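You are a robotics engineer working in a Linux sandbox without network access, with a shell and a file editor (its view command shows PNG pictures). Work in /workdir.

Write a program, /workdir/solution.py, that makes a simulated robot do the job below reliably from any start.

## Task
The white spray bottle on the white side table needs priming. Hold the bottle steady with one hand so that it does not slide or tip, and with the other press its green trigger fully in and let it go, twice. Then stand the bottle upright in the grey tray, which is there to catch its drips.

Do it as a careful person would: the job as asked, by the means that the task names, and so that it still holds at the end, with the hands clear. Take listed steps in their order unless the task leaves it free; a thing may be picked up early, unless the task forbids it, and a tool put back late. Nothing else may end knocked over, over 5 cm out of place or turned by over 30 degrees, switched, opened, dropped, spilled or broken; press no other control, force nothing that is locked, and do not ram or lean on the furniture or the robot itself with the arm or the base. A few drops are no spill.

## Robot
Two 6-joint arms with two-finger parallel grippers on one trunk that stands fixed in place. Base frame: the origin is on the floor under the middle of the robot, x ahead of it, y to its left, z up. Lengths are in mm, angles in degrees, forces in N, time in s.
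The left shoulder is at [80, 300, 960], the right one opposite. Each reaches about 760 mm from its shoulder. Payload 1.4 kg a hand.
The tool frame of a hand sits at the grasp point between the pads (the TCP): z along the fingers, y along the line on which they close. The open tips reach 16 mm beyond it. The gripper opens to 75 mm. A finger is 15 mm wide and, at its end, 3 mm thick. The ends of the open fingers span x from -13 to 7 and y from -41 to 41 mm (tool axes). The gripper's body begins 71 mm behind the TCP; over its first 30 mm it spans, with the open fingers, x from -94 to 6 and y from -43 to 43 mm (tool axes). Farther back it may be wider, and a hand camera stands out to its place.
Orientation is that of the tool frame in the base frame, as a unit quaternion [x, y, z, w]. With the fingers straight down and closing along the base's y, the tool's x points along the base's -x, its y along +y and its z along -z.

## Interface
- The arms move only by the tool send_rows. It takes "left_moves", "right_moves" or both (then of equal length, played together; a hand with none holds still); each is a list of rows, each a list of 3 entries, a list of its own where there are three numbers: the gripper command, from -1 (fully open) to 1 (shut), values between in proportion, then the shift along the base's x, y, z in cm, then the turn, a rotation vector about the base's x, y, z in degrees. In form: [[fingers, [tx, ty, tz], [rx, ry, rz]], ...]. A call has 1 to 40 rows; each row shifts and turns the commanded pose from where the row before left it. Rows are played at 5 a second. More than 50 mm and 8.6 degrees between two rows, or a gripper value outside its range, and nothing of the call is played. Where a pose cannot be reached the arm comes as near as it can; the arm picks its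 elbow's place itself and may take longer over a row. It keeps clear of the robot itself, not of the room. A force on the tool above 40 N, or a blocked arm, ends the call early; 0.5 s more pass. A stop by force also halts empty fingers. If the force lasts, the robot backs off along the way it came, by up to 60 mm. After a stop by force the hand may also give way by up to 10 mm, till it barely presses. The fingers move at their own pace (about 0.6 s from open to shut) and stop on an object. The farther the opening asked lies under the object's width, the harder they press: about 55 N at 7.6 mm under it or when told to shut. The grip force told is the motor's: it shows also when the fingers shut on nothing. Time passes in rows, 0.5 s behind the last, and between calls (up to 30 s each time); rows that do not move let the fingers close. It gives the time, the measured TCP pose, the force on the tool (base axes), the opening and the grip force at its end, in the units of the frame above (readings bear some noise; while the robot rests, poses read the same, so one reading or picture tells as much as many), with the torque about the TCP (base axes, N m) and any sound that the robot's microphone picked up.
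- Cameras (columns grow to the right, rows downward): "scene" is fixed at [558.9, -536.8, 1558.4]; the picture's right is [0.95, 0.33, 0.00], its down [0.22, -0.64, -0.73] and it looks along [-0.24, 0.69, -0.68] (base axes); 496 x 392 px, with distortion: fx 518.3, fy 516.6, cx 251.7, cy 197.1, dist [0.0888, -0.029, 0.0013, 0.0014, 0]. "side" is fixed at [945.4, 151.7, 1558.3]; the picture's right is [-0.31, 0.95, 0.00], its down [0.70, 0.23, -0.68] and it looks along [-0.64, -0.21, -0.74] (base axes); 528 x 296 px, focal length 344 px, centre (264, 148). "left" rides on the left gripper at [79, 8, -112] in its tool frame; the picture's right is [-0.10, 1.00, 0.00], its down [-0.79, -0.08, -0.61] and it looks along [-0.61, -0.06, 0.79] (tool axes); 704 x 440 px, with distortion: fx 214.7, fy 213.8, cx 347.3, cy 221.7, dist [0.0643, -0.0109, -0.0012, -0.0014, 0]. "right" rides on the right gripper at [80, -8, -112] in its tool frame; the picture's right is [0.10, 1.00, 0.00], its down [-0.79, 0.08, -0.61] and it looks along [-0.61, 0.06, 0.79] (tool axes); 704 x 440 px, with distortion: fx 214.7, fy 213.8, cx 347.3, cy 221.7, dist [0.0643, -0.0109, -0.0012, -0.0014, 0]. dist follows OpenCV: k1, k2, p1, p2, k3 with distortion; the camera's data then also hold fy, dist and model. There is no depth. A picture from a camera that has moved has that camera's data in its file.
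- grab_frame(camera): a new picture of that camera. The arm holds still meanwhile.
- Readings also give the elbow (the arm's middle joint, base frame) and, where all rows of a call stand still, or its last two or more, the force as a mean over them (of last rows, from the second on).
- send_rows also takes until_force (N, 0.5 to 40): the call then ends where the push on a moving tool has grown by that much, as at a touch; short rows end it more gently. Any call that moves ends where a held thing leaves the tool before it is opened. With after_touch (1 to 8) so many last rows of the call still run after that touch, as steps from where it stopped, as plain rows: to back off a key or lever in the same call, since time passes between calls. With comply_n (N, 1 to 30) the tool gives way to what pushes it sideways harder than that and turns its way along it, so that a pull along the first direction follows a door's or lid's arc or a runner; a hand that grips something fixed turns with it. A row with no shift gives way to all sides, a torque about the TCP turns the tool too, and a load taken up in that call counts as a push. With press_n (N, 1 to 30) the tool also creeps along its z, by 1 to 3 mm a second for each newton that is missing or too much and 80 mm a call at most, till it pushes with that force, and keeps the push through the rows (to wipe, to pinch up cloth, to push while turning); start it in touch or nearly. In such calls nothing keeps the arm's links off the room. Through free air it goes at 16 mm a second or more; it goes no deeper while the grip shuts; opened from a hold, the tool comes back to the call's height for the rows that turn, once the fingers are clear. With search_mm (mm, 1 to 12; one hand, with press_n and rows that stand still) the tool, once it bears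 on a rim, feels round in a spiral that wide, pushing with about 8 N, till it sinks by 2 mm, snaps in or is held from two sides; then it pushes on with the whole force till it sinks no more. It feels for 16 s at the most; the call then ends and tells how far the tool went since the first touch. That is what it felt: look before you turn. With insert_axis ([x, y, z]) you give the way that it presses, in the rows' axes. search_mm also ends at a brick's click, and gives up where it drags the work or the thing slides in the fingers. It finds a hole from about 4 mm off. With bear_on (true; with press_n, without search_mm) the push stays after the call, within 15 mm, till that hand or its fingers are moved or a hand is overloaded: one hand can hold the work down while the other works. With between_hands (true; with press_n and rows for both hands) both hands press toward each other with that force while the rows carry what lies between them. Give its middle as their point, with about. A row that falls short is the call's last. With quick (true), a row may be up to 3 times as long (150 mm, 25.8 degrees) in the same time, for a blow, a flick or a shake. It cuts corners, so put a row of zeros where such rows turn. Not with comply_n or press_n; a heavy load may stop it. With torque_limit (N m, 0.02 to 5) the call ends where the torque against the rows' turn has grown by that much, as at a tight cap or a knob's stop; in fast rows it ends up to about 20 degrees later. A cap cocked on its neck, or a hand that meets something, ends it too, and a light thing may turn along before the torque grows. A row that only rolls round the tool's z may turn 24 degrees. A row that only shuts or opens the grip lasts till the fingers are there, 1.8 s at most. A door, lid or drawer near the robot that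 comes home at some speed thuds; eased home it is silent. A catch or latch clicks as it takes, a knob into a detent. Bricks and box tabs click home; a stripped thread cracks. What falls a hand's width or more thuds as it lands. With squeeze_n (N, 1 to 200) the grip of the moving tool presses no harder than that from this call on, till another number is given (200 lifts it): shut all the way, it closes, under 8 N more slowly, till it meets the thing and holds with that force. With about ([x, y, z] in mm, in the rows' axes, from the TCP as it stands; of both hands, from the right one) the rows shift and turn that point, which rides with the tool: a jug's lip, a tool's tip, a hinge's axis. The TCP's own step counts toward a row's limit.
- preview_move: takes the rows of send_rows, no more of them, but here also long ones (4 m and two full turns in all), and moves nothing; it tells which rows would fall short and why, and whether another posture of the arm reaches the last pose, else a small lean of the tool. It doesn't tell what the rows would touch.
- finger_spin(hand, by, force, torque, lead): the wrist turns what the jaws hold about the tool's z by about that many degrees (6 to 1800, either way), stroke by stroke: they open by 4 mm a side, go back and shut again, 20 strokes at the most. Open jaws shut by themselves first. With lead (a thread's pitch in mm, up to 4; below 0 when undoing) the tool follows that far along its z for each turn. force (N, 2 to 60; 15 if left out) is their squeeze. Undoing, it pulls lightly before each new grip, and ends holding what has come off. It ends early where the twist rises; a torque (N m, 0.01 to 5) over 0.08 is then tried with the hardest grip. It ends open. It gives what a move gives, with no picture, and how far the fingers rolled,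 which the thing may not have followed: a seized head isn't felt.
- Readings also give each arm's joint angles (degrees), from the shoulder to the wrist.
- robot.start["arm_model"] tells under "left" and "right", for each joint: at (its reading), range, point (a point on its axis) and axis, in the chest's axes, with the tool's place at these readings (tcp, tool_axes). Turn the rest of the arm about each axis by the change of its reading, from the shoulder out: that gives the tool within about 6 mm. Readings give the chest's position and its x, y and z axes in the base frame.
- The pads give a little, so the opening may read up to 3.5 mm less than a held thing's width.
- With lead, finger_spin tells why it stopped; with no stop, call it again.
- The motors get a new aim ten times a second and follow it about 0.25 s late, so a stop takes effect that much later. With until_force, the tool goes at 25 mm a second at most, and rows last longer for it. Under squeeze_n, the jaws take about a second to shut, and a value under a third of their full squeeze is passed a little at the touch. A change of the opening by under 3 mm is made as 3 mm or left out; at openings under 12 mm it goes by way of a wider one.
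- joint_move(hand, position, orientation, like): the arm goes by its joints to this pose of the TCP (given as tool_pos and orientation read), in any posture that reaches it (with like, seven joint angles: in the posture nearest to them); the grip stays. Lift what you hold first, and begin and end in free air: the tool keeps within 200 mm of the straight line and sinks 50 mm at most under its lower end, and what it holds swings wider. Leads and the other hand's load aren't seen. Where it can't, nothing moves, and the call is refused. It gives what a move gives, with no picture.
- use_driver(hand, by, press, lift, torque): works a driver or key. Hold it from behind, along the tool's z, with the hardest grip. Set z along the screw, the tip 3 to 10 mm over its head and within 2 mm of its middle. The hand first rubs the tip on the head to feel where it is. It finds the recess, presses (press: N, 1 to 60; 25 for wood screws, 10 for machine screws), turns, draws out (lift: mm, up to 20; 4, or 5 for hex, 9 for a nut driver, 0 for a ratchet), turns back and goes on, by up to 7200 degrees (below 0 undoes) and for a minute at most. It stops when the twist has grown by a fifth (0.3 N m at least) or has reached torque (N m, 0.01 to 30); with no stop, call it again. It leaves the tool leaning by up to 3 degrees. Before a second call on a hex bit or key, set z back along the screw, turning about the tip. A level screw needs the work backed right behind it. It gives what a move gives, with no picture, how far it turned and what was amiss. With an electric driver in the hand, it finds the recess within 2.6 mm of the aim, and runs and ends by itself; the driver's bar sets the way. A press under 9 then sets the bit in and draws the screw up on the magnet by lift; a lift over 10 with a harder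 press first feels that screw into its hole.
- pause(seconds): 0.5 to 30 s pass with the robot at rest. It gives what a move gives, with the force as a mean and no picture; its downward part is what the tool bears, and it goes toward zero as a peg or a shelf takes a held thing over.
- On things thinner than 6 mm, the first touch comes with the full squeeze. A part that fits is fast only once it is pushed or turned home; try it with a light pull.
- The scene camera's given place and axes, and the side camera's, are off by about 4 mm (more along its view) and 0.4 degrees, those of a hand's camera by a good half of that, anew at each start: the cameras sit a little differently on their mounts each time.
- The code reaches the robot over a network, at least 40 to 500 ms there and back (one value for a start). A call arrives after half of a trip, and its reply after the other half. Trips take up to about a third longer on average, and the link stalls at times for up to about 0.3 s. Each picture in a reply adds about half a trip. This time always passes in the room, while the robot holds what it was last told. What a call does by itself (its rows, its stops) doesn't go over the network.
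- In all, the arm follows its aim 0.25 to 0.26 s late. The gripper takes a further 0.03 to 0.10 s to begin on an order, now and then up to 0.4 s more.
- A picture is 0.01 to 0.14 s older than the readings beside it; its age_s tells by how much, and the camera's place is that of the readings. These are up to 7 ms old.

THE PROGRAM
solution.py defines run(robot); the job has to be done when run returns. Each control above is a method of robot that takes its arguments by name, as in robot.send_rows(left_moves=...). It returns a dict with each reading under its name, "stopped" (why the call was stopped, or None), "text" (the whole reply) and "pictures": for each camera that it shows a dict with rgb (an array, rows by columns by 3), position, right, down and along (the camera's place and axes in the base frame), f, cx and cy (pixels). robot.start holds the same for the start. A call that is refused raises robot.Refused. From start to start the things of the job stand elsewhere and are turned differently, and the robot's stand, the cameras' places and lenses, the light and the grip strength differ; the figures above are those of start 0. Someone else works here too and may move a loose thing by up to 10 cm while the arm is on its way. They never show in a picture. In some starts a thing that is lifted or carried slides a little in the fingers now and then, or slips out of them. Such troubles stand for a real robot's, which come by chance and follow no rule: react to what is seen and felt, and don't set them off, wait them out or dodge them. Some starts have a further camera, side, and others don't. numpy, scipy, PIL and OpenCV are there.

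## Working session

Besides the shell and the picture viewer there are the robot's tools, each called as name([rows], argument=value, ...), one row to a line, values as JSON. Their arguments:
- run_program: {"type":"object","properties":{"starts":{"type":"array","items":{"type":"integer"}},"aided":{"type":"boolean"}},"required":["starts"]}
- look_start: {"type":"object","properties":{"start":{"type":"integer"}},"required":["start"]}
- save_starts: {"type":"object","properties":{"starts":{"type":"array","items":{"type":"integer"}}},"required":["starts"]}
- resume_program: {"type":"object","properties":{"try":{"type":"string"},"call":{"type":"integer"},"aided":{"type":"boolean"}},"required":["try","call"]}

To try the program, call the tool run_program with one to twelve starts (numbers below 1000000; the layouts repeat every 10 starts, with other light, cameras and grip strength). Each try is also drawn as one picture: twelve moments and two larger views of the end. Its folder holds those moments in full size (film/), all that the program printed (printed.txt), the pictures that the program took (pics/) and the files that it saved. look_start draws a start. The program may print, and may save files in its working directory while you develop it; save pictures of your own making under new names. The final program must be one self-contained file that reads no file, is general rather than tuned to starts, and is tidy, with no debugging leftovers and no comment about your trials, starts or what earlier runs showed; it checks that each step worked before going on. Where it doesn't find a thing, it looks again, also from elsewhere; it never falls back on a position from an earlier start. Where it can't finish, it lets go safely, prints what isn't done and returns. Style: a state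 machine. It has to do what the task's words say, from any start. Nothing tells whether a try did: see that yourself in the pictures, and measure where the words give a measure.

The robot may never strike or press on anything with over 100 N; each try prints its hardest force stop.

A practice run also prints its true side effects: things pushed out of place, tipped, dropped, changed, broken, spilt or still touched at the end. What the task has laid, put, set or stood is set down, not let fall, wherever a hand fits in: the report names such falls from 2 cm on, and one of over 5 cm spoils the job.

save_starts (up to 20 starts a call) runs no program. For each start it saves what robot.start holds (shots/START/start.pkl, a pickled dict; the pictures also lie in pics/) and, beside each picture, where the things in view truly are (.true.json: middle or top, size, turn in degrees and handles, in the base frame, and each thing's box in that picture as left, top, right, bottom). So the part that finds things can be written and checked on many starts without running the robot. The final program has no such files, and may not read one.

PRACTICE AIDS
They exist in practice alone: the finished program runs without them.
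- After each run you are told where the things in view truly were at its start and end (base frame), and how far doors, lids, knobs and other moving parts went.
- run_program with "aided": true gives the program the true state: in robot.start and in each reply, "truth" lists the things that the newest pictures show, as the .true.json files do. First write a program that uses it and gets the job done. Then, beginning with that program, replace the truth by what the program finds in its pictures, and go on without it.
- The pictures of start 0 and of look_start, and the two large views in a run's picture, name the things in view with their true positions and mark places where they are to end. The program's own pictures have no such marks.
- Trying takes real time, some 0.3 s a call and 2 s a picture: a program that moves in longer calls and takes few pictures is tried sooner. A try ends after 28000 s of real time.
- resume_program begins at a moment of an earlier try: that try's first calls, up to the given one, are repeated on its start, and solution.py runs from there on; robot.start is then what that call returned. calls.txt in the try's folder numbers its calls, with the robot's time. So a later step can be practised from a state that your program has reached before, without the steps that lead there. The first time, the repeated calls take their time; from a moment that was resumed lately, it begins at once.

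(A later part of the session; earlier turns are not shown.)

```bash
cd /workdir; cat src/_head.py src/a_geom.py src/b_arm.py src/c_shapes.py
```

```text
"""Prime the spray bottle and stand it in the tray."""
import collections
import contextlib
import copy
import enum
import functools
import itertools

import cv2
import numpy as np
from scipy.spatial import ConvexHull, cKDTree
from scipy.spatial.transform import Rotation

# ---------------------------------------------------------------- geometry

UP = np.array([0.0, 0.0, 1.0])
norm = np.linalg.norm


def rot(vector):
    """Rotation matrix of a rotation vector in degrees."""
    return cv2.Rodrigues(np.radians(np.asarray(vector, float)))[0]


def rotvec(R):
    return np.degrees(Rotation.from_matrix(R).as_rotvec())


def rx(angle):
    return rot([angle, 0, 0])


def ry(angle):
    return rot([0, angle, 0])


def rz(angle):
    return rot([0, 0, angle])


def pose(R=None, p=(0, 0, 0)):
    T = np.eye(4)
    if R is not None:
        T[:3, :3] = R
    T[:3, 3] = p
    return T


def inv(T):
    return pose(T[:3, :3].T, -T[:3, :3].T @ T[:3, 3])


def apply(T, points):
    return np.asarray(points, float) @ T[:3, :3].T + T[:3, 3]


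def shifted(T, by):
    return pose(T[:3, :3], T[:3, 3] + by)


def twist(x, pivot):
    """The rigid motion that shifts by x[:3] and turns by x[3:] about pivot."""
    R = rot(x[3:])
    return pose(R, pivot + x[:3] - R @ pivot)


def wrap(angle, period=360.0):
    return (angle + period / 2) % period - period / 2


def yaw_of(T):
    return np.degrees(np.arctan2(T[1, 0], T[0, 0]))


def tilt_of(T):
    return np.degrees(np.arccos(np.clip(T[2, 2], -1, 1)))


def aim(azimuth, pitch, roll=0.0):
    """Tool orientation: fingers toward azimuth, pitch below level, camera underneath."""
    return rz(azimuth) @ ry(90 + pitch) @ rz(roll)


def box(xs, ys, zs):
    return np.array(list(itertools.product(xs, ys, zs)), float)


# ---------------------------------------------------------------- the arms

HANDS = ("left", "right")
ARM_BASE = {"left": np.array([60.0, 300.0, 960.0]), "right": np.array([60.0, -300.0, 960.0])}
SHOULDER, UPPER_ARM, FOREARM = (20, 0, 0), (0, 0, 264), (-60, 0, 245)
WRIST, WRIST_TO_TCP = (0, 0, 74), (44, 0, 166.3)
JOINT_LOW = np.array([-148.0, -88.0, 24.0, -88.0, -88.0, -118.0])
JOINT_HIGH = np.array([148.0, 118.0, 175.0, 88.0, 88.0, 118.0])
STRETCH_MARGIN = np.array([0.0, 0.0, 16.0, 0.0, 0.0, 0.0])  # a nearly straight elbow has little reach in reserve
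FULL_OPENING = 75.0


def other(hand):
    return HANDS[1 - HANDS.index(hand)]


def link_frames(hand, q):
    """Frames of the upper arm, forearm, wrist link and tool at joint angles q."""
    upper = pose(rz(q[0]), ARM_BASE[hand]) @ pose(ry(q[1]), SHOULDER)
    fore = upper @ pose(ry(q[2]), UPPER_ARM)
    wrist = fore @ pose(ry(q[3]), FOREARM)
    return upper, fore, wrist, wrist @ pose(rx(q[4]) @ rz(q[5]), WRIST) @ pose(p=WRIST_TO_TCP)


def joints_for(hand, T):
    """Elbow-up joint angles for a tool pose, or None where it is out of reach."""
    w = apply(T, -np.array(WRIST_TO_TCP)) - ARM_BASE[hand]
    swing = np.degrees(np.arctan2(w[1], w[0]))
    M = rz(-swing) @ T[:3, :3]
    lean = (np.arctan2(M[0, 2], M[2, 2]) + 1) % (2 * np.pi) - 1
    out = np.hypot(w[0], w[1]) - SHOULDER[0] - WRIST[2] * np.sin(lean)
    up = w[2] - WRIST[2] * np.cos(lean)
    a, b = norm(UPPER_ARM), norm(FOREARM)
    cosine = (out ** 2 + up ** 2 - a ** 2 - b ** 2) / (2 * a * b)
    if abs(cosine) >= 1:
        return None
    bend = np.arccos(cosine)
    shoulder = np.arctan2(out, up) - np.arctan2(b * np.sin(bend), a + b * np.cos(bend))
    elbow = bend - np.arctan2(FOREARM[0], FOREARM[2])
    return np.r_[swing, np.degrees([shoulder, elbow, lean - shoulder - elbow,
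                                    np.arcsin(np.clip(-M[1, 2], -1, 1)),
                                    np.arctan2(M[1, 0], M[1, 1])])]


def joint_room(hand, *poses):
    """Degrees left to the nearest joint limit over these tool poses; below 0 is out of reach."""
    room = np.inf
    for T in poses:
        q = joints_for(hand, T)
        if q is None:
            return -90.0
        room = min(room, (q - JOINT_LOW - STRETCH_MARGIN).min(), (JOINT_HIGH - q).min())
    return room


def joint_line(q0, q1, mm):
    """Joint angles on the straight way between two postures, the hand about so far apart."""
    count = int(np.abs(q1 - q0) @ np.radians([450, 450, 400, 250, 200, 120]) / mm) + 1
    return list(np.linspace(q0, q1, count + 1))


def read_tool(readings, hand):
    return pose(Rotation.from_quat(readings[hand + "_orientation"]).as_matrix(),
                readings[hand + "_tool_pos"])


def read_joints(readings, hand):
    q = np.delete(np.array(readings[hand + "_joint angles"], float), 2) - [0, 0, 0, 0, 90, 0]
    side = 1 if hand == "left" else -1
    return q * [-side, 1, 1, 1, -side, -side]


# ---------------------------------------------------------------- shapes

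WHITE, GREEN, DARK = 1, 2, 3
TABLE_TOP = 820.0

# The bottle's frame: origin under its middle, x toward the nozzle, z up.
# Sections of its body: height, half length, half width, squareness.
BOTTLE_SECTIONS = [(0, 47, 24, 2.6), (6, 52.5, 28, 2.6), (100, 53, 29, 2.6), (114, 49.6, 27.1, 2.6),
                   (129, 42, 22.9, 2.5), (145, 33.5, 20.4, 2.4), (161, 24.9, 20.8, 2.2),
                   (180, 15.3, 15.3, 2), (190.5, 13.7, 13.7, 2), (210, 13.7, 13.7, 2)]
# Collar and stem: radius, bottom, top.
BOTTLE_ROUNDS = [(16.2, 210, 228.3), (10.9, 228.3, 240)]
# Flat parts: colour, half width, outline in x and z.
BOTTLE_SLABS = [
    (WHITE, 11.3, [(-16.9, 238.2), (43.7, 248.5), (43.7, 269.5), (-19.8, 269.5), (-31.4, 262.4)]),
    (WHITE, 11.3, [(-16.9, 238.2), (-31.4, 262.4), (-39.5, 232.4), (-33.7, 227.7)]),
    (GREEN, 7.2, [(43.7, 254), (57.5, 254), (57.5, 268.7), (43.7, 268.7)])]
TRIGGER_SLABS = [(GREEN, 6.1, [(31.1, 247), (40.1, 248), (46.5, 222.7), (39.6, 222.7)]),
                 (GREEN, 6.1, [(38.5, 203), (43.7, 203), (46.5, 222.7), (39.6, 222.7)])]
TRIGGER_PIVOT, TRIGGER_TRAVEL = np.array([35.5, 0.0, 248.0]), 20.0
# Labels, both framed in green: side, half length, top.
BOTTLE_LABELS = [(1, 49, 101.4), (-1, 45.2, 88.5)]
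TRAY_OUTSIDE, TRAY_INSIDE, TRAY_HEIGHT, TRAY_FLOOR = (67.5, 47.5), (63.5, 43.5), 28.0, 3.0
# Sections of a finger in the tool frame: z, x from, x to, thickness.
FINGER_SECTIONS = [(16, -3.2, 7, 1.5), (0, -19.3, 7, 3.5), (-14, -27.8, 7, 5.6), (-40, -44.7, 7, 15.9),
                   (-57, -93, 7, 22), (-70, -93, 7, 22)]


def oval(z, a, b, squareness=2.0, count=32):
    t = np.linspace(0, 2 * np.pi, count, endpoint=False)
    r = (abs(np.cos(t)) ** squareness + abs(np.sin(t)) ** squareness) ** (-1 / squareness)
    return np.stack([a * r * np.cos(t), b * r * np.sin(t), np.full(count, float(z))], 1)


BOTTLE_BASE = oval(*BOTTLE_SECTIONS[1])


def rod(radius, bottom, top, count=32):
    return np.r_[oval(bottom, radius, radius, count=count), oval(top, radius, radius, count=count)]


def slab(half_width, outline):
    return np.array([(x, y, z) for x, z in outline for y in (-half_width, half_width)], float)


def skin(pieces, spacing):
    """Points spread over the surfaces of convex pieces."""
    points = []
    for corners in pieces:
        for a, b, c in corners[ConvexHull(corners).simplices]:
            n = int(max(norm(b - a), norm(c - b), norm(a - c)) / spacing) + 1
            u, v = np.triu_indices(n + 1)
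            points.append(a + np.outer(u / n, b - a) + np.outer(1 - v / n, c - a))
    points = np.concatenate(points)
    return points[np.unique(np.round(points / (0.7 * spacing)), axis=0, return_index=True)[1]]


def label_borders(side, half, top):
    """Stretches of a label's border: start, end, surface normal, direction away from the label."""
    _, a, b, n = BOTTLE_SECTIONS[2]
    x = np.linspace(-half, half, 13)
    rim = np.stack([x, side * b * (1 - abs(x / a) ** n) ** (1 / n), np.full(13, top)], 1)
    normals = np.sign(rim) * abs(rim / [a, b, 1]) ** (n - 1) / [a, b, np.inf]
    normals /= norm(normals, axis=1)[:, None]
    return ([(rim[k], rim[k + 1], (normals[k] + normals[k + 1]) / 2, UP) for k in range(12)]
            + [(rim[k], rim[k] * [1, 1, 0], normals[k], np.cross(normals[k], UP) * side * np.sign(x[k]))
               for k in (0, 12)])


class Shape:
    """Convex pieces with a colour each, and the labels on them."""

    def __init__(self, pieces, labels=(), seen_above=-np.inf, share=0.55):
        self.pieces = pieces          # (corners, colour)
        self.labels = labels
        self.borders = [border for label in labels for border in label_borders(*label)]
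        self.seen_above = seen_above  # the outline below this z isn't used
        self.share = share            # of the outline that a picture has to confirm

    def skin(self):
        return skin([corners for corners, _ in self.pieces], 3.0)

    def tree(self):
        return cKDTree(self.skin)


def trigger_pose(angle):
    return twist(np.array([0, 0, 0, 0, angle, 0.0]), TRIGGER_PIVOT)


@functools.cache
def bottle_shape(trigger=0.0):
    rings = [oval(*section) for section in BOTTLE_SECTIONS]
    pieces = [(np.r_[low, high], WHITE) for low, high in zip(rings, rings[1:])]
    pieces += [(rod(*size), GREEN) for size in BOTTLE_ROUNDS]
    pieces += [(slab(*size), colour) for colour, *size in BOTTLE_SLABS]
    pieces += [(apply(trigger_pose(trigger), slab(*size)), colour) for colour, *size in TRIGGER_SLABS]
    return Shape(pieces, BOTTLE_LABELS, seen_above=TRAY_HEIGHT + 4)


@functools.cache
def tray_shape():
    middles = box(*[(6 - half, half - 6) for half in TRAY_OUTSIDE], [0])
    corner = np.r_[oval(0.5, 3.7, 3.7, count=12), oval(TRAY_HEIGHT - 0.5, 4.9, 4.9, count=12)]
    return Shape([(np.concatenate([corner + middle for middle in middles]), DARK)], share=0.72)


def finger_pieces(opening):
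    return [np.concatenate([box((x0, x1), side * (opening / 2 + np.array([0, thick])), [z])
                            for z, x0, x1, thick in sections])
            for side in (-1, 1) for sections in zip(FINGER_SECTIONS, FINGER_SECTIONS[1:])]


PALM_PIECES = [box((-94, 7), (-43, 43), (-88, -69)),           # slides of the fingers
               box((-94, -70), (-16, 16), (-106, -88)),
               rod(30, -196, -88, 12) + (-44, 0, 0),           # motor
               box((-15, 75), (-13, 13), (-124, -112)),        # camera stalk
               box((72, 101), (-21, 21), (-135, -106))]        # camera
LINK_PIECES = [[box((-42, 42), (-42, 42), (-35, 300))],
               [box((-98, -20), (-40, 40), (-40, 280)), box((-40, 40), (-45, 45), (-40, 40))],
               [box((-38, 38), (-40, 40), (-35, 45)), box((-105, -30), (-32, 32), (20, 106))]]
PALM_SKIN = skin(PALM_PIECES, 12.0)
LINK_SKINS = [skin(pieces, 24.0) for pieces in LINK_PIECES]


@functools.cache
def hand_skin(opening):
    fingers = np.reshape(finger_pieces(opening), (2, -1, 3))  # each touches as its convex hull
    return np.r_[skin(fingers, 5.0), PALM_SKIN]


def arm_skin(hand, q, opening):
    *links, tool = link_frames(hand, q)
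    return np.concatenate([apply(tool, hand_skin(round(opening)))]
                          + [apply(T, points) for T, points in zip(links, LINK_SKINS)])
```

```bash
cd /workdir; cat src/d_vision.py src/e_find.py
```

```text
# ---------------------------------------------------------------- vision

FIXED_CAMERA_DOUBT = np.array([5.0, 5.0, 5.0, 0.4, 0.4, 0.4])
HAND_DOUBT = np.array([10.0, 10.0, 12.0, 3.0, 3.0, 3.0])
SIGHTED_HAND_DOUBT = np.array([4.0, 4.0, 4.0, 0.7, 0.7, 0.7])
FITTED_DOUBT = np.array([2.0, 2.0, 2.0, 0.2, 0.2, 0.2])
STANDING = np.array([60.0, 60.0, 1.0, 0.1, 0.1, 25.0])  # freedom of a thing that stands
LOOSE = np.array([30.0, 30.0, 30.0, 8.0, 8.0, 12.0])    # freedom of a thing that is carried
PINNED = np.full(6, 0.01)


def sample(image, uv):
    """Interpolated image values at pixel places of any shape; 0 outside the picture."""
    uv = np.asarray(uv, np.float32)
    rows = uv.reshape(-1, uv.shape[-2], 2)
    values = np.concatenate([cv2.remap(image, rows[i:i + 30000], None, cv2.INTER_LINEAR)
                             for i in range(0, len(rows), 30000)])
    return values.reshape(uv.shape[:-1] + image.shape[2:])


def greenness(rgb):
    return (rgb[..., 1] - np.maximum(rgb[..., 0], rgb[..., 2])) / (rgb.sum(-1) + 30)


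def paint(mask, uv, value):
    cv2.fillConvexPoly(mask, np.round(cv2.convexHull(uv.astype(np.float32)) * 16).astype(np.int32),
                       value, shift=4)


def grown(mask, pixels):
    return cv2.dilate(mask, np.ones((2 * pixels + 1, 2 * pixels + 1), np.uint8))


class Thing:
    """A shape, where it is believed to be, and how freely a fit may move it."""

    def __init__(self, shape, T, doubt=STANDING):
        self.shape, self.T, self.doubt = shape, T, doubt


class View:
    """A picture. Its camera truly is at error @ read; a fit estimates that error."""

    def __init__(self, name, picture, readings):
        self.name, self.readings = name, readings
        self.image = cv2.GaussianBlur(picture["rgb"].astype(np.float32), (0, 0), 0.6)
        self.size = np.array(self.image.shape[1::-1])
        self.light = self.image.mean(-1)
        white = np.median(self.image[self.light >= np.percentile(self.light, 70)], 0) + 1
        self.white = white.mean()
        self.green = np.clip((greenness(self.image * (self.white / white)) - 0.015) / 0.1, 0, 1)
        self.focal = np.array([picture["f"], picture.get("fy", picture["f"])])
        self.centre = np.array([picture["cx"], picture["cy"]])
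        self.dist = np.array(picture.get("dist", np.zeros(5)), float)
        axes = np.array([picture["right"], picture["down"], picture["along"]], float).T
        self.read = pose(Rotation.from_matrix(axes).as_matrix(), picture["position"])
        self.error = np.eye(4)
        self.hidden = np.zeros(self.light.shape, np.uint8)
        self.pivot, self.doubt = self.read[:3, 3], FIXED_CAMERA_DOUBT
        if name in HANDS:
            self.tool = read_tool(readings, name)
            self.pivot, self.doubt = self.tool[:3, 3], HAND_DOUBT
            self.tcp_pixel = np.round(self.project(self.pivot)).astype(int)
            self.settle_on_fingers()

    @property
    def T(self):
        return self.error @ self.read

    def pixels(self, points):
        """Pixel places of points in the camera's frame."""
        z = np.maximum(points[..., 2], 5.0)
        x, y = points[..., 0] / z, points[..., 1] / z
        k1, k2, p1, p2, k3 = self.dist
        r2 = np.minimum(x * x + y * y, 4.5)
        gain = 1 + r2 * (k1 + r2 * (k2 + r2 * k3))
        return np.stack([x * gain + 2 * p1 * x * y + p2 * (r2 + 2 * x * x),
                         y * gain + 2 * p2 * x * y + p1 * (r2 + 2 * y * y)], -1) * self.focal + self.centre

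    def project(self, points):
        return self.pixels(apply(inv(self.T), points))

    def settle_on_fingers(self):
        """Correct the hand camera's mount by where its own fingers show."""
        pieces = finger_pieces(self.readings[self.name + "_grip_width"])
        fingers = Thing(Shape([(p, DARK) for p in pieces], seen_above=-32), self.tool, PINNED)
        doubt, self.doubt = self.doubt, np.array([1.5, 1.5, 1.5, 0.2, 0.2, 0.2])
        fit([self], [fingers], (5, 4, 3, 2))
        self.read, self.error, self.doubt = self.T, np.eye(4), doubt

    def hide_robot(self, point, tools):
        """Mark the pixels where an arm, its tool at the given pose, may cover point."""
        far = norm(point - self.T[:3, 3]) + 30
        for hand in HANDS:
            links = link_frames(hand, read_joints(self.readings, hand))[:3]
            pieces = finger_pieces(self.readings[hand + "_grip_width"])
            if hand == self.name:
                pieces = [apply(self.error @ self.tool, p) for p in pieces + PALM_PIECES[:2]]
            else:
                pieces = [apply(tools[hand], p) for p in pieces + PALM_PIECES]
                pieces += [apply(T, p) for T, group in zip(links, LINK_PIECES) for p in group]
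            mask = np.zeros_like(self.hidden)
            for corners in pieces:
                seen = apply(inv(self.T), corners)
                if seen[:, 2].min() > 15 and (hand == self.name or norm(seen.mean(0)) < far):
                    paint(mask, self.pixels(seen), 1)
            self.hidden |= grown(mask, 2 if hand == self.name else 4)

    def behind(self, *things):
        """A copy of this view in which these things hide what lies behind them."""
        view = copy.copy(self)
        for thing in things:
            mask = np.zeros_like(self.hidden)
            for corners, _ in thing.shape.pieces:
                paint(mask, self.project(apply(thing.T, corners)), 1)
            view.hidden = view.hidden | grown(mask, 4)
        return view

    def shows(self, uv):
        """Which of these pixel places lie in the picture, uncovered."""
        inside = ((uv > 4) & (uv < self.size - 5)).all(-1)
        u, v = np.moveaxis(np.clip(np.round(uv), 0, self.size - 1).astype(int), -1, 0)
        return inside & (self.hidden[v, u] == 0)


class Outline:
    """The visible edges of a thing in a view: base-frame points, pixel normals and kinds."""

    def __init__(self, view, thing, spacing=3.0):
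        to_camera = inv(view.T) @ thing.T
        colours = np.zeros_like(view.hidden)
        edges = []
        for corners, colour in sorted(thing.shape.pieces,
                                      key=lambda p: -norm(apply(to_camera, p[0].mean(0)))):
            seen = apply(to_camera, corners)
            if seen[:, 2].min() > 10:
                uv = view.pixels(seen)
                paint(colours, uv, colour)
                hull = corners[cv2.convexHull(uv.astype(np.float32), returnPoints=False)[:, 0]]
                edges.append(np.c_[hull, np.roll(hull, -1, 0), np.full(len(hull), colour)])
        eye = inv(to_camera)[:3, 3]
        for a, b, normal, away in thing.shape.borders:
            if normal @ (eye - a) > 0.3 * norm(eye - a):
                edges.append([np.r_[a, b, 0] if np.cross(b - a, away) @ normal > 0 else np.r_[b, a, 0]])
        edges = np.concatenate(edges + [np.zeros((1, 7))])
        steps = view.pixels(apply(to_camera, edges[:, 3:6])) - view.pixels(apply(to_camera, edges[:, :3]))
        lengths = np.clip(norm(steps, axis=1), 1e-6, 600)
        ends = np.cumsum(lengths)
        along = np.arange(spacing / 2, ends[-1], spacing)
        k = np.searchsorted(ends, along)
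        t = ((ends[k] - along) / lengths[k])[:, None]
        local, kind = edges[k, :3] * t + edges[k, 3:6] * (1 - t), edges[k, 6]
        uv = view.pixels(apply(to_camera, local))
        normals = steps[k, ::-1] * [1, -1] / norm(steps[k], axis=1)[:, None]
        inner, outer = (colours[tuple(np.clip(np.round(uv + d * normals), 0, view.size - 1).astype(int).T[::-1])]
                        for d in (-1.5, 2.0))
        keep = np.where(kind == 0, (inner == WHITE) & (outer == WHITE), (inner == kind) & (outer != kind))
        keep &= view.shows(uv) & (local[:, 2] > thing.shape.seen_above)
        for side, half, top in thing.shape.labels:
            keep &= (kind != WHITE) | (side * local[:, 1] < 0) | (abs(local[:, 0]) > half) | (local[:, 2] > top)
        self.view, self.local, self.uv = view, local[keep], uv[keep]
        self.points = apply(thing.T, self.local)
        self.normals = np.where((outer == GREEN)[:, None], -normals, normals)[keep]
        self.kind = np.where((kind == 0) | (outer == GREEN), GREEN, kind)[keep]

    def __len__(self):
        return len(self.kind)

    def evidence(self, uv, gap=2.0):
        """How much the picture looks like these edges, were they at uv: about 1 each if so."""
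        view, inside, outside = self.view, uv - gap * self.normals, uv + gap * self.normals
        green_in, green_out = sample(view.green, inside), sample(view.green, outside)
        light_in, light_out = sample(view.light, inside), sample(view.light, outside)
        contrast = (light_out - light_in) / (np.maximum(light_in, light_out) + 10)
        white = np.clip(abs(contrast) / 0.2, 0, 1) * np.clip((light_in - 45) / 40, 0, 1) * (1 - green_out)
        outermost = np.clip((light_out / (sample(view.light, uv + 3 * gap * self.normals) + 1) - 0.65) / 0.2, 0, 1)
        dark = np.clip(contrast / 0.25, -1, 1) * outermost
        return np.select([self.kind == GREEN, self.kind == WHITE], [green_in - green_out, white], dark) \
            * view.shows(uv)

    def score(self, motions, gap=2.0, white=0.3):
        """Summed evidence for each rigid motion of the thing."""
        if not len(self):
            return np.zeros(len(motions))
        M = inv(self.view.T) @ motions
        weights = np.where(self.kind == WHITE, white, 1.0)
        return np.concatenate([
            self.evidence(self.view.pixels(self.points @ part[:, :3, :3].transpose(0, 2, 1)
                                           + part[:, None, :3, 3]), gap) @ weights
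            for part in np.array_split(M, len(M) * len(self) // 200000 + 1)])

    def only(self, which):
        part = copy.copy(self)
        for field in ("local", "uv", "points", "normals", "kind"):
            setattr(part, field, getattr(self, field)[which])
        return part

    def find(self, reach):
        """Per point: how far along its normal the matching edge lies (px), and a weight."""
        steps = np.arange(-reach - 1, reach + 1.1, 0.5)
        uv = self.uv + steps[:, None, None] * self.normals
        colours = sample(self.view.image, uv)
        slope = norm(colours[2:] - colours[:-2], axis=-1)
        peak = (slope[1:-1] >= slope[:-2]) & (slope[1:-1] >= slope[2:])
        match = np.clip(self.evidence(uv[2:-2]) * 1.5, 0, 1) * np.clip(slope[1:-1] / 12, 0, 1) * peak
        best = np.argmax(match * slope[1:-1] ** 0.4 * np.exp(-0.5 * (steps[2:-2, None] / reach) ** 2), 0)
        each = np.arange(len(self))
        before, at, after = slope[best, each], slope[best + 1, each], slope[best + 2, each]
        fine = 0.25 * np.clip((after - before) / np.maximum(2 * at - before - after, 1e-3), -1, 1)
        return steps[best + 2] + fine, match[best, each] * np.where(self.kind == WHITE, 0.5, 1.0)


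def departure(T, prior, pivot):
    """The twist about pivot that carries prior to T."""
    D = T @ inv(prior)
    return np.r_[apply(D, pivot) - pivot, rotvec(D[:3, :3])]


def fit(views, things, reaches, priors=None):
    """Move things and cameras, each within its doubt, till the outlines lie on the pictures' edges.

    A thing may hide those listed after it."""
    priors = priors or [thing.T for thing in things] + [view.error for view in views]
    stiffness = np.concatenate([item.doubt for item in things + views]) ** -2.0
    for reach in reaches:
        states = [thing.T for thing in things] + [view.error for view in views]
        pivots = [thing.T[:3, 3] for thing in things] + [view.pivot for view in views]
        A = np.diag(stiffness)
        b = -stiffness * np.concatenate([departure(*x) for x in zip(states, priors, pivots)])
        for (i, thing), (j, view) in itertools.product(enumerate(things), enumerate(views, len(things))):
            outline = Outline(view.behind(*things[:i]), thing)
            if len(outline) < 4:
                continue
            offset, weight = outline.find(reach)
            weight = 0.5 * weight / (1 + (offset / (0.3 * reach)) ** 2)
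            slopes = np.stack([((view.project(outline.points + 0.1 * axis) - outline.uv)
                                * outline.normals).sum(1) / 0.1 for axis in np.eye(3)], 1)
            J = np.zeros((len(outline), len(b)))
            for k, sign in ((i, 1), (j, -1)):
                J[:, 6 * k:6 * k + 6] = sign * np.c_[slopes, np.radians(np.cross(outline.points - pivots[k], slopes))]
            A += J.T @ (J * weight[:, None])
            b += J.T @ (weight * offset)
        moves = [twist(x, pivot) for x, pivot in zip(np.linalg.solve(A, b).reshape(-1, 6), pivots)]
        for thing, move in zip(things, moves):
            thing.T = move @ thing.T
        for view, move in zip(views, moves[len(things):]):
            view.error = move @ view.error


# ---------------------------------------------------------------- finding things

COLLAR = np.array([0.0, 0.0, 225.0])
TABLE_X, TABLE_Y = np.arange(230.0, 900, 8), np.arange(-520.0, 520, 8)


def steps_to(limit, step):
    return step * np.arange(-round(limit / step), round(limit / step) + 1)


def align(view, thing, spread, thorough=True):
    """Move a camera by about spread mm at most, so that the thing's outline suits its picture.

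    Returns the evidence for the thing."""
    anchor = apply(thing.T, COLLAR * (thing.shape is not tray_shape()))
    distance = norm(anchor - view.T[:3, 3])
    gap = max(1.5, 3 * view.focal[0] / distance)
    outline = Outline(view, thing, spacing=1.5 * gap)
    first = outline.only(outline.kind != WHITE)
    if len(first) < 6:
        return 0.0
    if thorough and np.sum(first.local[:, 2] > 190) > 20:
        first = outline.only(outline.local[:, 2] > 190)
    every = len(first) // 70 + 1
    along = (anchor - view.T[:3, 3]) / distance
    across = np.cross(along, UP) / norm(np.cross(along, UP))
    sideways = steps_to(spread, 1.3 * gap * distance / view.focal[0])
    shifts = box(sideways, sideways, steps_to(0.7 * spread * thorough, 0.08 * distance))
    motions = np.tile(np.eye(4), (len(shifts), 1, 1))
    motions[:, :3, 3] = shifts @ [across, np.cross(along, across), along]
    scores = every * first.only(slice(0, None, every)).score(motions, gap)
    scores *= np.exp(-0.15 * (norm(shifts, axis=1) / spread) ** 2)
    if thorough:
        turns = np.array([twist(np.r_[0, 0, 0, turn], anchor) for turn in
                          box(steps_to(9, 1.5), steps_to(6, 2), [0]) @ [np.cross(UP, across), across, UP]])
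        motions = (motions[np.argsort(scores)[-8:], None] @ turns).reshape(-1, 4, 4)
        every = len(outline) // 200 + 1
        scores = every * outline.only(slice(0, None, every)).score(motions, gap)
    view.error = inv(motions[np.argmax(scores)]) @ view.error
    return scores.max()


def table_grid(height):
    return box(TABLE_X, TABLE_Y, [TABLE_TOP + height]).reshape(len(TABLE_X), len(TABLE_Y), 3)


def colour_votes(view, mask, heights):
    """For each place on the table: how near the mask is to where these heights above it show."""
    nearest = cv2.distanceTransform((~mask).astype(np.uint8), cv2.DIST_L2, 3)
    votes = 1.0
    for points in map(table_grid, heights):
        uv, distance = view.project(points), norm(points - view.T[:3, 3], axis=-1)
        miss = sample(nearest, uv) * distance / view.focal[0] / (8 + np.radians(view.doubt[3]) * distance)
        votes = votes * np.where(view.shows(uv), 0.05 + 1 / (1 + miss ** 2), 0.25)
    return votes


def bottle_votes(view):
    return colour_votes(view, view.green > 0.5, (COLLAR[2] - 5, 60))


def stamp_votes(view):
    red, green, blue = np.moveaxis(view.image, -1, 0)
    return colour_votes(view, (red - blue > 0.13 * (red + blue) + 6) & (red > green), (15, 60))


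def tray_votes(view):
    """For each place on the table: how much darker it is than the white top on most sides of it."""
    uv = view.project(table_grid(TRAY_HEIGHT / 2))
    seen = view.shows(uv).astype(np.float32)
    light = sample(view.light, uv) * seen
    light = np.clip(light / (np.percentile(light, 90) + 1), 0, 1)
    share = cv2.blur(seen, (11, 11))
    middle = cv2.blur(light, (11, 11)) / np.maximum(share, 0.1)
    padded = np.pad(np.where(seen, light, 0.7), 13)
    ring = np.round(oval(0, 12.5, 12.5, count=16)[:, :2]).astype(int)
    around = np.sort([np.roll(padded, step, (0, 1))[13:-13, 13:-13] for step in ring], 0)[3]
    return np.clip(around - middle, 0, 0.3) * share ** 2


def best_places(votes, count):
    """The peaks of a vote over the table, the highest first."""
    votes = cv2.GaussianBlur(votes, (0, 0), 1)
    places = []
    for _ in range(count):
        i, j = np.unravel_index(np.argmax(votes), votes.shape)
        places.append(np.array([TABLE_X[i], TABLE_Y[j], TABLE_TOP]))
        votes[np.hypot(TABLE_X[:, None] - TABLE_X[i], TABLE_Y - TABLE_Y[j]) < 70] = 0
    return places


def agreement(view, thing):
    """How many points of the outline the picture confirms, and how many there are."""
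    outline = Outline(view, thing)
    if len(outline) < 4:
        return np.zeros(2)
    offset, weight = outline.find(2.5)
    white_on_white = (weight < 0.2) & (sample(view.light, outline.uv + 3 * outline.normals) > 0.65 * view.white)
    worth = np.where(outline.kind == WHITE, np.where(white_on_white, 0.12, 0.25), 1.0)
    return np.array([worth @ ((abs(offset) < 1.3) & (weight > 0.2)), worth.sum()])


def merit(counts, shape):
    return counts[0] - 0.75 * shape.share * counts[1]


def convincing(counts, shape):
    return counts[0] >= max(10, shape.share * counts[1])


def names(views):
    return [view.name for view in views]


def updated(views, fitted, doubt=None):
    """Copies of the views, with the camera errors of those that have been fitted."""
    views = [copy.copy(view) for view in views]
    for view, source in itertools.product(views, fitted):
        if view.name == source.name:
            view.error, view.doubt = source.error, view.doubt if doubt is None else doubt
    return views


def lock_on(view, thing, spreads):
    """A copy of the view, its camera moved to where the picture suits the thing best."""
    trials = []
    for spread in spreads:
        trial, pinned = copy.copy(view), Thing(thing.shape, thing.T, PINNED)
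        if spread:
            align(trial, pinned, spread)
        trial.doubt = np.maximum(view.doubt, [spread] * 3 + [spread / 12] * 3)
        fit([trial], [pinned], (6, 4, 3, 2.5), [thing.T, view.error])
        trial.doubt = view.doubt
        trials.append((agreement(trial, thing), trial))
    return max(trials, key=lambda trial: merit(trial[0], thing.shape))


def locate(views, thing, spreads):
    """Correct a thing's pose by the views that show it near there. Returns those views."""
    locks = [(view, *lock_on(view, thing, spreads)) for view in views]
    locks = [(view, locked) for view, counts, locked in locks if convincing(counts, thing.shape)]
    kept = [locked for _, locked in locks]
    if kept:
        fit(kept, [thing], (5, 4, 3, 2.5, 2.5), [thing.T] + [view.error for view, _ in locks])
    return kept


def likeliest(views, guesses, spreads):
    """Of these guesses at a thing, the one that the views bear out best, and the views that show it."""
    def support(thing, kept):
        return sum(merit(agreement(view, thing), thing.shape) for view in kept)

    return max([(thing, locate(views, thing, spreads)) for thing in guesses], key=lambda found: support(*found))


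def search(views, shape, places, yaws):
    """Seek a standing thing near these places. Returns it and the two or more views that show it, or None."""
    best, found = 0.0, None
    for place in places:
        scores = np.array([sum(align(copy.copy(view), Thing(shape, pose(rz(yaw), place)), 48, False)
                               for view in views) for yaw in yaws])
        peaks = np.flatnonzero((scores >= np.roll(scores, 1)) & (scores >= np.roll(scores, -1)))
        for k in sorted(peaks, key=lambda k: -scores[k])[:3]:
            thing = Thing(shape, pose(rz(yaws[k]), place))
            if not locate(views, thing, [48]):
                continue
            kept = locate(views, thing, [0, 32])
            unconfirmed = [view for view in views if view.name not in names(kept)]
            counts = sum(agreement(view, thing) for view in kept + unconfirmed)
            if kept and counts[0] > 35 and merit(counts, shape) > best:
                best, found = merit(counts, shape), (thing, kept)
        if found and len(found[1]) > len(views) / 2 and best > 50:
            break
    return found if found and len(found[1]) >= 2 else None


def find_bottle(views):
    places = best_places(sum(map(bottle_votes, views)), 4)
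    return search(views, bottle_shape(), places, np.arange(0, 360, 20))


def find_tray(views, expected, bottle):
    """Seek the tray where it is expected, then all over the table and under the bottle."""
    if expected:
        tray = Thing(tray_shape(), expected.T)
        kept = locate(views, tray, [0, 32])
        counts = sum((agreement(view, tray) for view in kept), np.zeros(2))
        if convincing(counts, tray.shape) and (len(kept) >= 2 or counts[0] > 35):
            return tray, kept
    places = best_places(sum(map(tray_votes, views)), 4) + [np.r_[bottle.T[:2, 3], TABLE_TOP]]
    return search(views, tray_shape(), places, np.arange(0, 180, 12))


def find_stamp(views):
    votes = sum(map(stamp_votes, views))
    return best_places(votes, 1)[0] if votes.max() > 0.45 * len(views) else None


def trigger_angle(view, bottle):
    """How far the picture shows the trigger pressed, or None where it doesn't show it well."""
    angles = np.arange(0, TRIGGER_TRAVEL + 1, 2.0)
    scores = []
    for angle in angles:
        outline = Outline(view, Thing(bottle_shape(angle), bottle.T), spacing=1.5)
        trigger = outline.only((outline.local[:, 0] > 20) & (abs(outline.local[:, 2] - 215) < 20))
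        scores.append(trigger.evidence(trigger.uv[None], 1.5).sum() / max(len(trigger), 25) if len(trigger) else 0)
    return angles[np.argmax(scores)] if max(scores) > 0.3 else None


def between_fingers(view):
    """The brightness down the strip of a hand's picture that lies between its fingers."""
    u, v = view.tcp_pixel
    return np.log(view.light[v - 50:v + 50, u - 8:u + 8].mean(1) + 10)
```

```bash
cd /workdir; cat src/f_rig.py src/g_plan.py
```

```text
# ---------------------------------------------------------------- moving

JOINT_STIFFNESS = np.array([80.0, 80.0, 80.0, 10.0, 10.0, 10.0])  # N m / rad
JOINT_PLAY = np.array([0.2, 0.9, 0.65, 0.5, 0.35, 0.3])  # by how much friction holds a joint back
JOINT_DOUBT = np.array([1.0, 1.0, 1.0, 3.0, 3.0, 3.0])
SIGHTING_DOUBT = np.array([6.0, 6.0, 6.0, 0.7, 0.7, 0.7])
BOTTLE_WEIGHT = 7.3
BOTTLE_MASS_CENTRE = np.array([0.0, 0.0, 85.0])


class Setback(Exception):
    """A step didn't work."""


def between(A, B, mm, degrees=None):
    """Poses on the straight way from A to B, both included, at most so far apart."""
    shift, turn = B[:3, 3] - A[:3, 3], rotvec(B[:3, :3] @ A[:3, :3].T)
    count = int(max(norm(shift) / mm, norm(turn) / (degrees or min(7.0, mm / 3)))) + 1
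    return [pose(rot(turn * t) @ A[:3, :3], A[:3, 3] + shift * t) for t in np.linspace(0, 1, count + 1)]


def refined(poses, mm, degrees=None):
    return poses[:1] + [T for A, B in zip(poses, poses[1:]) for T in between(A, B, mm, degrees)[1:]]


def within(A, B, mm, degrees):
    return norm(A[:3, 3] - B[:3, 3]) < mm and norm(rotvec(A[:3, :3] @ B[:3, :3].T)) < degrees


def backed(T, by):
    return T @ pose(p=(0, 0, -by))


def row(opening, shift=(0, 0, 0), turn=(0, 0, 0)):
    return [1 - 2 * opening / FULL_OPENING, [float(mm) / 10 for mm in shift], [float(degrees) for degrees in turn]]


def posture(hand, T):
    q = joints_for(hand, T)
    if q is None:
        raise Setback(f"the {hand} arm doesn't reach that far")
    return q


def sag(hand, q, centre):
    """By how much the soft joints give under the bottle's weight, which acts at centre (tool frame)."""
    heights = np.array([apply(link_frames(hand, q + 0.1 * nudge)[3], centre)[2]
                        for nudge in np.r_[np.zeros((1, 6)), np.eye(6)]])
    levers = (heights[1:] - heights[0]) / np.radians(0.1) / 1000
    return np.degrees(BOTTLE_WEIGHT * levers / JOINT_STIFFNESS)


def laden(hand, T, centre):
    """The pose to command so that the arm rests at T with the bottle in its hand."""
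    q = posture(hand, T)
    return link_frames(hand, q + sag(hand, q, centre))[3]


class Misreading:
    """How a tool's true pose departs from its reading: errors of the joints, and a rest in the tool's frame."""

    def __init__(self, hand):
        self.hand, self.errors, self.rest = hand, np.zeros(6), np.eye(4)

    def bent(self, T, errors):
        q = joints_for(self.hand, T)
        return T if q is None else link_frames(self.hand, q + errors)[3]

    def true(self, read):
        return self.bent(read, self.errors) @ self.rest

    def read(self, true):
        return self.bent(true @ inv(self.rest), -self.errors)

    def learn(self, read, true):
        slopes = np.array([departure(self.bent(read, nudge), read, read[:3, 3]) / SIGHTING_DOUBT for nudge in np.eye(6)])
        miss = departure(true, read, read[:3, 3]) / SIGHTING_DOUBT
        self.errors = np.linalg.solve(slopes @ slopes.T + np.diag(JOINT_DOUBT ** -2), slopes @ miss)
        self.rest = inv(self.bent(read, self.errors)) @ true


class Rig:
    """The robot, with what is known of where its hands and cameras truly are."""

    def __init__(self, robot):
        self.robot, self.readings = robot, robot.start
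        self.fixed_cameras = {name: np.array(picture["position"])
                              for name, picture in robot.start["pictures"].items() if name not in HANDS}
        self.camera_error = {}
        self.misreading = {hand: Misreading(hand) for hand in HANDS}
        self.opening = dict.fromkeys(HANDS, FULL_OPENING)
        self.gripped = {}  # the width that a hand has closed on
        self.command = {}  # joint angles commanded to a hand that bears the bottle
        self.trim = np.zeros(6)  # what its joints give beyond the expected sag

    def read(self, hand):
        return read_tool(self.readings, hand)

    def tool(self, hand):
        return self.misreading[hand].true(self.read(hand))

    def width(self, hand):
        return self.readings[hand + "_grip_width"]

    def holds(self, hand):
        return self.width(hand) > 15 and self.readings[hand + "_finger_force"] > 15

    def has_slipped(self, hand):
        return not self.holds(hand) or abs(self.width(hand) - self.gripped[hand]) > 2.5

    def skin(self, hand):
        q = joints_for(hand, self.tool(hand))
        return arm_skin(hand, read_joints(self.readings, hand) if q is None else q, self.width(hand))

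    def take(self, hand, readings):
        self.readings = readings
        if readings["stopped"]:
            self.command.pop(hand, None)
            raise Setback(f"the {hand} arm stopped ({readings['stopped']})")

    def send(self, hand, rows):
        for i in range(0, len(rows), 40):
            self.take(hand, self.robot.send_rows(**{hand + "_moves": rows[i:i + 40]}))

    def follow(self, hand, path):
        """Lead an unladen hand from where it is along true poses."""
        poses = refined([self.read(hand)] + [self.misreading[hand].read(T) for T in path[1:]], 45, 8)
        self.send(hand, [row(self.opening[hand], B[:3, 3] - A[:3, 3], rotvec(B[:3, :3] @ A[:3, :3].T))
                         for A, B in zip(poses, poses[1:])])

    def line(self, hand, T, mm):
        self.follow(hand, between(self.tool(hand), T, mm))

    def settle(self, hand, T, mm):
        """Go straight to T, and make up for what the soft arm falls short by."""
        for _ in range(6):
            if not within(self.tool(hand), T, 2.0, 2.0):
                self.line(hand, T, mm)
        if not within(self.tool(hand), T, 8, 6):
            raise Setback(f"the {hand} hand doesn't get to its place")

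    def pause(self):
        self.readings = self.robot.pause(seconds=1.5)

    def grip(self, hand, opening):
        self.opening[hand] = opening
        self.send(hand, [row(opening)] * 5)
        self.gripped[hand] = self.width(hand)

    # Under the bottle's weight the arm hangs so far below its command that rows count it as
    # blocked. So a laden hand goes by short joint moves, each checked against the expected sag.

    def hop(self, hand, q, expected):
        self.command[hand] = np.clip(q, JOINT_LOW, JOINT_HIGH)
        T = link_frames(hand, self.command[hand])[3]
        self.take(hand, self.robot.joint_move(hand=hand, position=T[:3, 3].tolist(),
                                              orientation=Rotation.from_matrix(T[:3, :3]).as_quat().tolist(),
                                              like=self.readings[hand + "_joint angles"]))
        if self.has_slipped(hand):
            raise Setback(f"the bottle has slipped in the {hand} hand")
        if not within(self.read(hand), expected, 45, 12):
            raise Setback(f"the {hand} arm doesn't follow")

    def bear(self, hand, centre):
        """Take up the bottle's weight, which acts at centre; with None, hand it over to what it stands on."""
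        T = self.read(hand)
        q = posture(hand, T)
        self.trim = np.zeros(6)
        for step in joint_line(self.command.get(hand, q), q if centre is None else q + sag(hand, q, centre), 25)[1:]:
            self.hop(hand, step, T)
        if centre is None:
            self.command.clear()

    def convey(self, hand, path, centre):
        """Lead a laden hand from where it is along true poses, making up for sag and friction."""
        def excess(q):
            return self.command.get(hand, q) - q - sag(hand, q, centre)

        for T in map(self.misreading[hand].read, path[1:]):
            before, wanted = posture(hand, self.read(hand)), posture(hand, T)
            self.trim = np.clip(self.trim, excess(before) - 1.2 * JOINT_PLAY, excess(before) + 1.2 * JOINT_PLAY)
            push = JOINT_PLAY * np.clip((wanted - before) / 0.3, -1, 1)
            self.hop(hand, wanted + sag(hand, wanted, centre) + self.trim + push, T)
            after = posture(hand, self.read(hand))
            self.trim += 0.6 * (abs(after - before) > 0.15) * (excess(after) - JOINT_PLAY * np.sign(after - before)
                                                               - self.trim)

    def look(self, cameras, point):
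        views = []
        for name in cameras:
            view = View(name, self.robot.grab_frame(camera=name)["pictures"][name], self.readings)
            if name in HANDS:
                view.error = self.tool(name) @ inv(view.tool)
            elif name in self.camera_error:
                view.error, view.doubt = self.camera_error[name], FITTED_DOUBT
            view.hide_robot(point, {hand: self.tool(hand) for hand in HANDS})
            views.append(view)
        return views

    def learn(self, views):
        """Take from fitted views how far the hands and cameras are off their readings."""
        for view in views:
            if view.name in HANDS:
                self.misreading[view.name].learn(view.tool, view.error @ view.tool)
            else:
                self.camera_error[view.name] = view.error
# ---------------------------------------------------------------- planning

LOOKOUTS = [{"left": pose(aim(-40, 42), (340, 230, 1160)), "right": pose(aim(35, 36), (330, -290, 1150))},
            {"left": pose(aim(-15, 48), (330, 150, 1150)), "right": pose(aim(15, 48), (330, -150, 1150))},
            {"left": pose(aim(-28, 28), (340, 360, 1160)), "right": pose(aim(28, 28), (340, -360, 1160))}]
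OVER_TABLE, OVER_RIM = 18.0, 41.0  # heights at which the bottle is carried
WORK_HALF_WIDTH = 430.0  # farther to the side, the arms stay high
STAND_EDGE, STAND_MARGIN = (130.0, 816.0), 28.0  # x and z of the upper front edge of the robot's stand
STAMP_SKIN = skin([rod(50, 0, 85, 12)], 12.0)


class Grasp:
    """A tool pose in the bottle's frame, with the fingers' opening and the width that they close on."""

    def __init__(self, azimuth, pitch, target, short, opening, width=30, best_ease=9.0, roll=0.0):
        self.T = pose(aim(azimuth, pitch, roll), np.array(target, float) - short * rz(azimuth)[:, 0])
        self.opening, self.width, self.best_ease = opening, width, best_ease

    def ease(self):
        """By how much the open hand may be off on its way in without touching the bottle."""
        points = np.concatenate([apply(backed(self.T, by), hand_skin(self.opening)) for by in (0, 2, 12, 24)])
        return min(bottle_shape().tree.query(points, distance_upper_bound=10)[0].min() - 0.5, self.best_ease)


SIDES = (1, -1)
# On the body from behind, or on the head from either end.
HOLDS = ([Grasp(0, pitch, (0, 0, 117 - 2 * pitch), 22, 75, 56) for pitch in (15, 20, 25, 30)]
         + [Grasp(azimuth, pitch, (10, 0, 260), 0, 66, 23, 5.0) for azimuth in (0, 180) for pitch in (20, 30, 38, 45)])
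# From the side, one finger before the trigger and the other behind the collar.
TRIGGER_PINCHES = [Grasp(side * azimuth, pitch, (x, 0, z), short, 75, best_ease=ease, roll=side * roll)
                   for side in SIDES for azimuth, pitch, roll, x, z, short, ease in (
                       (95, 0, 0, 16, 195.2, 1.8, 4.1), (100, -4, 1.7, 14.8, 195.3, -1.3, 5.4),
                       (100, 0, 1.4, 15.1, 195.1, 0, 5), (100, 8, 0, 15.7, 194.1, 1.9, 4),
                       (105, 0, 1.6, 14.8, 194.7, -2.4, 5.9), (105, 8, 4.8, 12.8, 191.4, 0.9, 4.5),
                       (110, -8, 4.3, 13.7, 199, -4.4, 6.5), (110, 0, 6.1, 12, 191.6, -3.8, 6.4),
                       (110, 8, 9.4, 10.1, 189.2, 0, 5.1))]
# On the collar, in line with the head: should the bottle slip, the hand springs up past the head.
IN_LINE_GRASPS = ([Grasp(0, pitch, (0, 0, 202), 2, 66) for pitch in (-8, 0, 10, 20, 30)]
                  + [Grasp(180, pitch, (0, 0, 204), 4 + 0.4 * pitch, 66, best_ease=7.0) for pitch in (0, 8)])
# On the neck from the side, for where no hand gets in line.
SIDE_GRASPS = [Grasp(side * azimuth, pitch, (0, 0, 190), 6, opening, best_ease=6.5) for side in SIDES
               for azimuth, pitch, opening in ((90, 0, 50), (100, 0, 46), (100, 10, 46))]


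def standoff(hand, T):
    """A pose from which to look before going in to T, and the joints' room on that way."""
    low = T[2, 3] < TABLE_TOP + 150
    options = [shifted(backed(T, back), (up + 25 * low) * UP) for back, up in ((135, 20), (110, 50), (85, 85))]
    rooms = [joint_room(hand, option) for option in options]
    k = np.argmax(np.minimum(rooms, 10))
    return options[k], min(rooms[k] + 4, joint_room(hand, T, backed(T, 75)))


def worth(grasp, room):
    """How good a way of taking the bottle is; above 0 where it can be done."""
    if room <= 6 or grasp.ease < 2.5:
        return 0.0
    return min(grasp.ease, 7, (room - 6) / 2.5) + 0.1 * grasp.ease + min(room, 30) / 30


class Obstacles:
    """The table top, the robot's stand and the surfaces of what else an arm has to keep clear of."""

    def __init__(self, *skins):
        self.tree = cKDTree(np.concatenate(skins))

    def clearance(self, points):
        heights = points[:, 2] - TABLE_TOP - 110 * (abs(points[:, 1]) > WORK_HALF_WIDTH)
        from_stand = norm(np.maximum(points[:, ::2] - STAND_EDGE, 0), axis=1) - STAND_MARGIN
        return min(self.tree.query(points, distance_upper_bound=60)[0].min(), heights.min(), from_stand.min(), 60)

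    def of_arm(self, hand, T, opening):
        q = joints_for(hand, T)
        return -1.0 if q is None else self.clearance(arm_skin(hand, q, opening))

    def admit(self, hand, T, opening):
        """Whether a hand has room to go in to T and out again."""
        return all(self.of_arm(hand, stage, opening) > 10 for stage in (T, backed(T, 40), backed(T, 75))) \
            and self.of_arm(hand, standoff(hand, T)[0], opening) > 25


def route(hand, start, goal, opening, obstacles):
    """Tool poses on a free way between two poses, or None."""
    def clearance(q):
        return obstacles.clearance(arm_skin(hand, q, opening))

    def free(qa, qb):
        line = joint_line(qa, qb, 45)
        return all(clearance(line[k]) >= margin for k in rng.permutation(len(line)))

    q0, q1, rng = joints_for(hand, start), joints_for(hand, goal), np.random.default_rng(0)
    if q0 is None or q1 is None:
        return None
    margin = min(40, clearance(q0) - 3, clearance(q1) - 3)
    detours = rng.normal(0, [12, 20, 20, 20, 20, 15], (150, 6))
    for detour in [np.zeros(6)] + sorted(detours, key=norm):
        via = np.clip((q0 + q1) / 2 + detour, JOINT_LOW + 5, JOINT_HIGH - 5)
        if clearance(via) >= margin and free(q0, via) and free(via, q1):
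            return [link_frames(hand, q)[3]
                    for q in joint_line(q0, via, 40) + joint_line(via, q1, 40)[1:]]
    return None


@functools.cache
def gap_between(hold, pinch):
    return cKDTree(apply(hold.T, hand_skin(hold.width))).query(
        apply(pinch.T, hand_skin(75)), distance_upper_bound=30)[0].min()


def priming_ways(B, failures, around):
    """(worth, holder, hold, pinch) for a bottle standing at B, the best first."""
    def rated(hand, grasps):
        worths = [worth(grasp, standoff(hand, B @ grasp.T)[1]) * 0.7 ** failures[hand, grasp]
                  for grasp in grasps]
        return [(value, grasp) for value, grasp in zip(worths, grasps)
                if value > 2.3 and around.admit(hand, B @ grasp.T, grasp.opening)]

    ways = [(min(a, b, gap_between(hold, pinch) - 8) + 0.3 * (a + b), holder, hold, pinch) for holder in HANDS
            for (a, hold), (b, pinch) in itertools.product(rated(holder, HOLDS),
                                                           rated(other(holder), TRIGGER_PINCHES))
            if gap_between(hold, pinch) > 10]
    return sorted(ways, key=lambda way: -way[0])


def carrying_cost(hand, grasp, B):
    """How hard it is for this hand to lift the bottle from B or to set it down there."""
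    T = B @ grasp.T
    lifted = shifted(T, OVER_RIM * UP)
    if not worth(grasp, joint_room(hand, T, lifted)):
        return np.inf
    command = laden(hand, lifted, apply(inv(grasp.T), BOTTLE_MASS_CENTRE))
    value = worth(grasp, min(standoff(hand, T)[1], joint_room(hand, command) + 2))
    stretch = max(85 - joints_for(hand, lifted)[2], 0) / 150
    return 1 / value + stretch + (0.2 if grasp in IN_LINE_GRASPS else 1.2) if value else np.inf


def tray_poses(tray):
    """Ways to stand the bottle in the tray, and what each costs for being askew."""
    turns = list(itertools.product((0, 180), (0, 7, -7, 14, -14, 18, -18, 22, -22)))
    return ([tray @ pose(rz(half + askew), TRAY_FLOOR * UP) for half, askew in turns],
            np.array([(askew / 40) ** 2 for _, askew in turns]))


def first_moves(B, stops, goals, goal_costs, failures):
    """(carrier, grasp, where to set down) for getting from B to a goal, the best first.

    The way may lead over one or two of the stops, where the bottle is taken anew."""
    def costs(poses):
        return np.reshape([carrying_cost(*carrier, T) for T in poses for carrier in carriers], (-1, len(carriers)))

    carriers = list(itertools.product(HANDS, IN_LINE_GRASPS + SIDE_GRASPS))
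    at_stops, at_goals = costs(stops), costs(goals) + goal_costs[:, None]
    onward = (at_stops + at_goals.min(0)).min(1)
    onward = np.minimum(onward, (at_stops + (at_stops + onward[:, None]).min(0, initial=np.inf)).min(1))
    effort = np.array([norm(departure(stop, B, B[:3, 3]) / np.repeat([3000, 1200], 3)) for stop in stops])
    here = costs([B]) + [0.08 * failures[carrier] for carrier in carriers]
    totals = here + np.r_[at_goals, at_stops + (onward + effort)[:, None]]
    best = zip(*np.unravel_index(np.argsort(totals, axis=None)[:300], totals.shape))
    return [(*carriers[k], (goals + stops)[i]) for i, k in best if totals[i, k] < np.inf]


def upright(B, height):
    """The bottle's pose, set upright about its collar and brought to this height above the table."""
    return pose(rz(yaw_of(B)), (*apply(B, COLLAR)[:2], TABLE_TOP + height))


def base_margin(B, tray):
    """How far the bottle's base lies within the tray's walls; below 0 by as much as it sticks out."""
    return (TRAY_INSIDE - abs(apply(inv(tray) @ B, BOTTLE_BASE)[:, :2])).min()


def in_tray(B, tray):
    return base_margin(B, tray) > -5


def borne(B, tray):
    """The bottle's pose as it is carried over B's place: low, but above the rim near the tray."""
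    beyond = np.maximum(abs(apply(inv(tray) @ upright(B, 0), BOTTLE_BASE)[:, :2]) - TRAY_OUTSIDE, 0)
    return upright(B, OVER_RIM if norm(beyond, axis=1).min() < 30 else OVER_TABLE)


def carry_path(hand, in_hand, start, goal, tray):
    """Poses of the upright bottle from above start to above goal, or None where the arm can't follow."""
    ends = [joints_for(hand, borne(B, tray) @ inv(in_hand)) for B in (start, goal)]
    if any(q is None for q in ends):
        return None
    fine = [borne(link_frames(hand, q)[3] @ in_hand, tray) for q in joint_line(*ends, 6)]
    path = fine[:1]
    for B in fine:
        if B is fine[-1] or not within(B, path[-1], 17, 5):
            path.append(B)
    tools, centre = [B @ inv(in_hand) for B in path], apply(in_hand, BOTTLE_MASS_CENTRE)
    if joint_room(hand, *tools) < 0 or joint_room(hand, *[laden(hand, T, centre) for T in tools]) < -2:
        return None
    return path


def vantages(hand, point, in_the_way, fixed_eyes):
    """Poses from which a hand's camera sees what stands at point well, and from a new side, the best first."""
    def unblocked(eye):
        rays = np.concatenate([np.linspace(eye, point + height * UP, 40) for height in (20, 120)])
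        return min(in_the_way.query(rays, distance_upper_bound=70)[0].min(), 70)

    target, options = point + 100 * UP, []
    fixed_sight = target - max(fixed_eyes, key=unblocked)
    for azimuth, pitch, distance in itertools.product(range(-90, 91, 15), (38, 50, 62), (330, 400, 480)):
        sight = aim(azimuth, pitch - 11)[:, 2]
        eye = target - distance * sight
        T = pose(aim(azimuth, pitch), eye) @ pose(p=(-80, 0, 112))
        if joint_room(hand, T) > 8:
            alike = max(sight @ fixed_sight / norm(fixed_sight) - 0.6, 0)
            options.append((unblocked(eye) - distance / 8 - abs(pitch - 48) / 2 - 80 * alike, T))
    return [T for _, T in sorted(options, key=lambda option: -option[0])]
```

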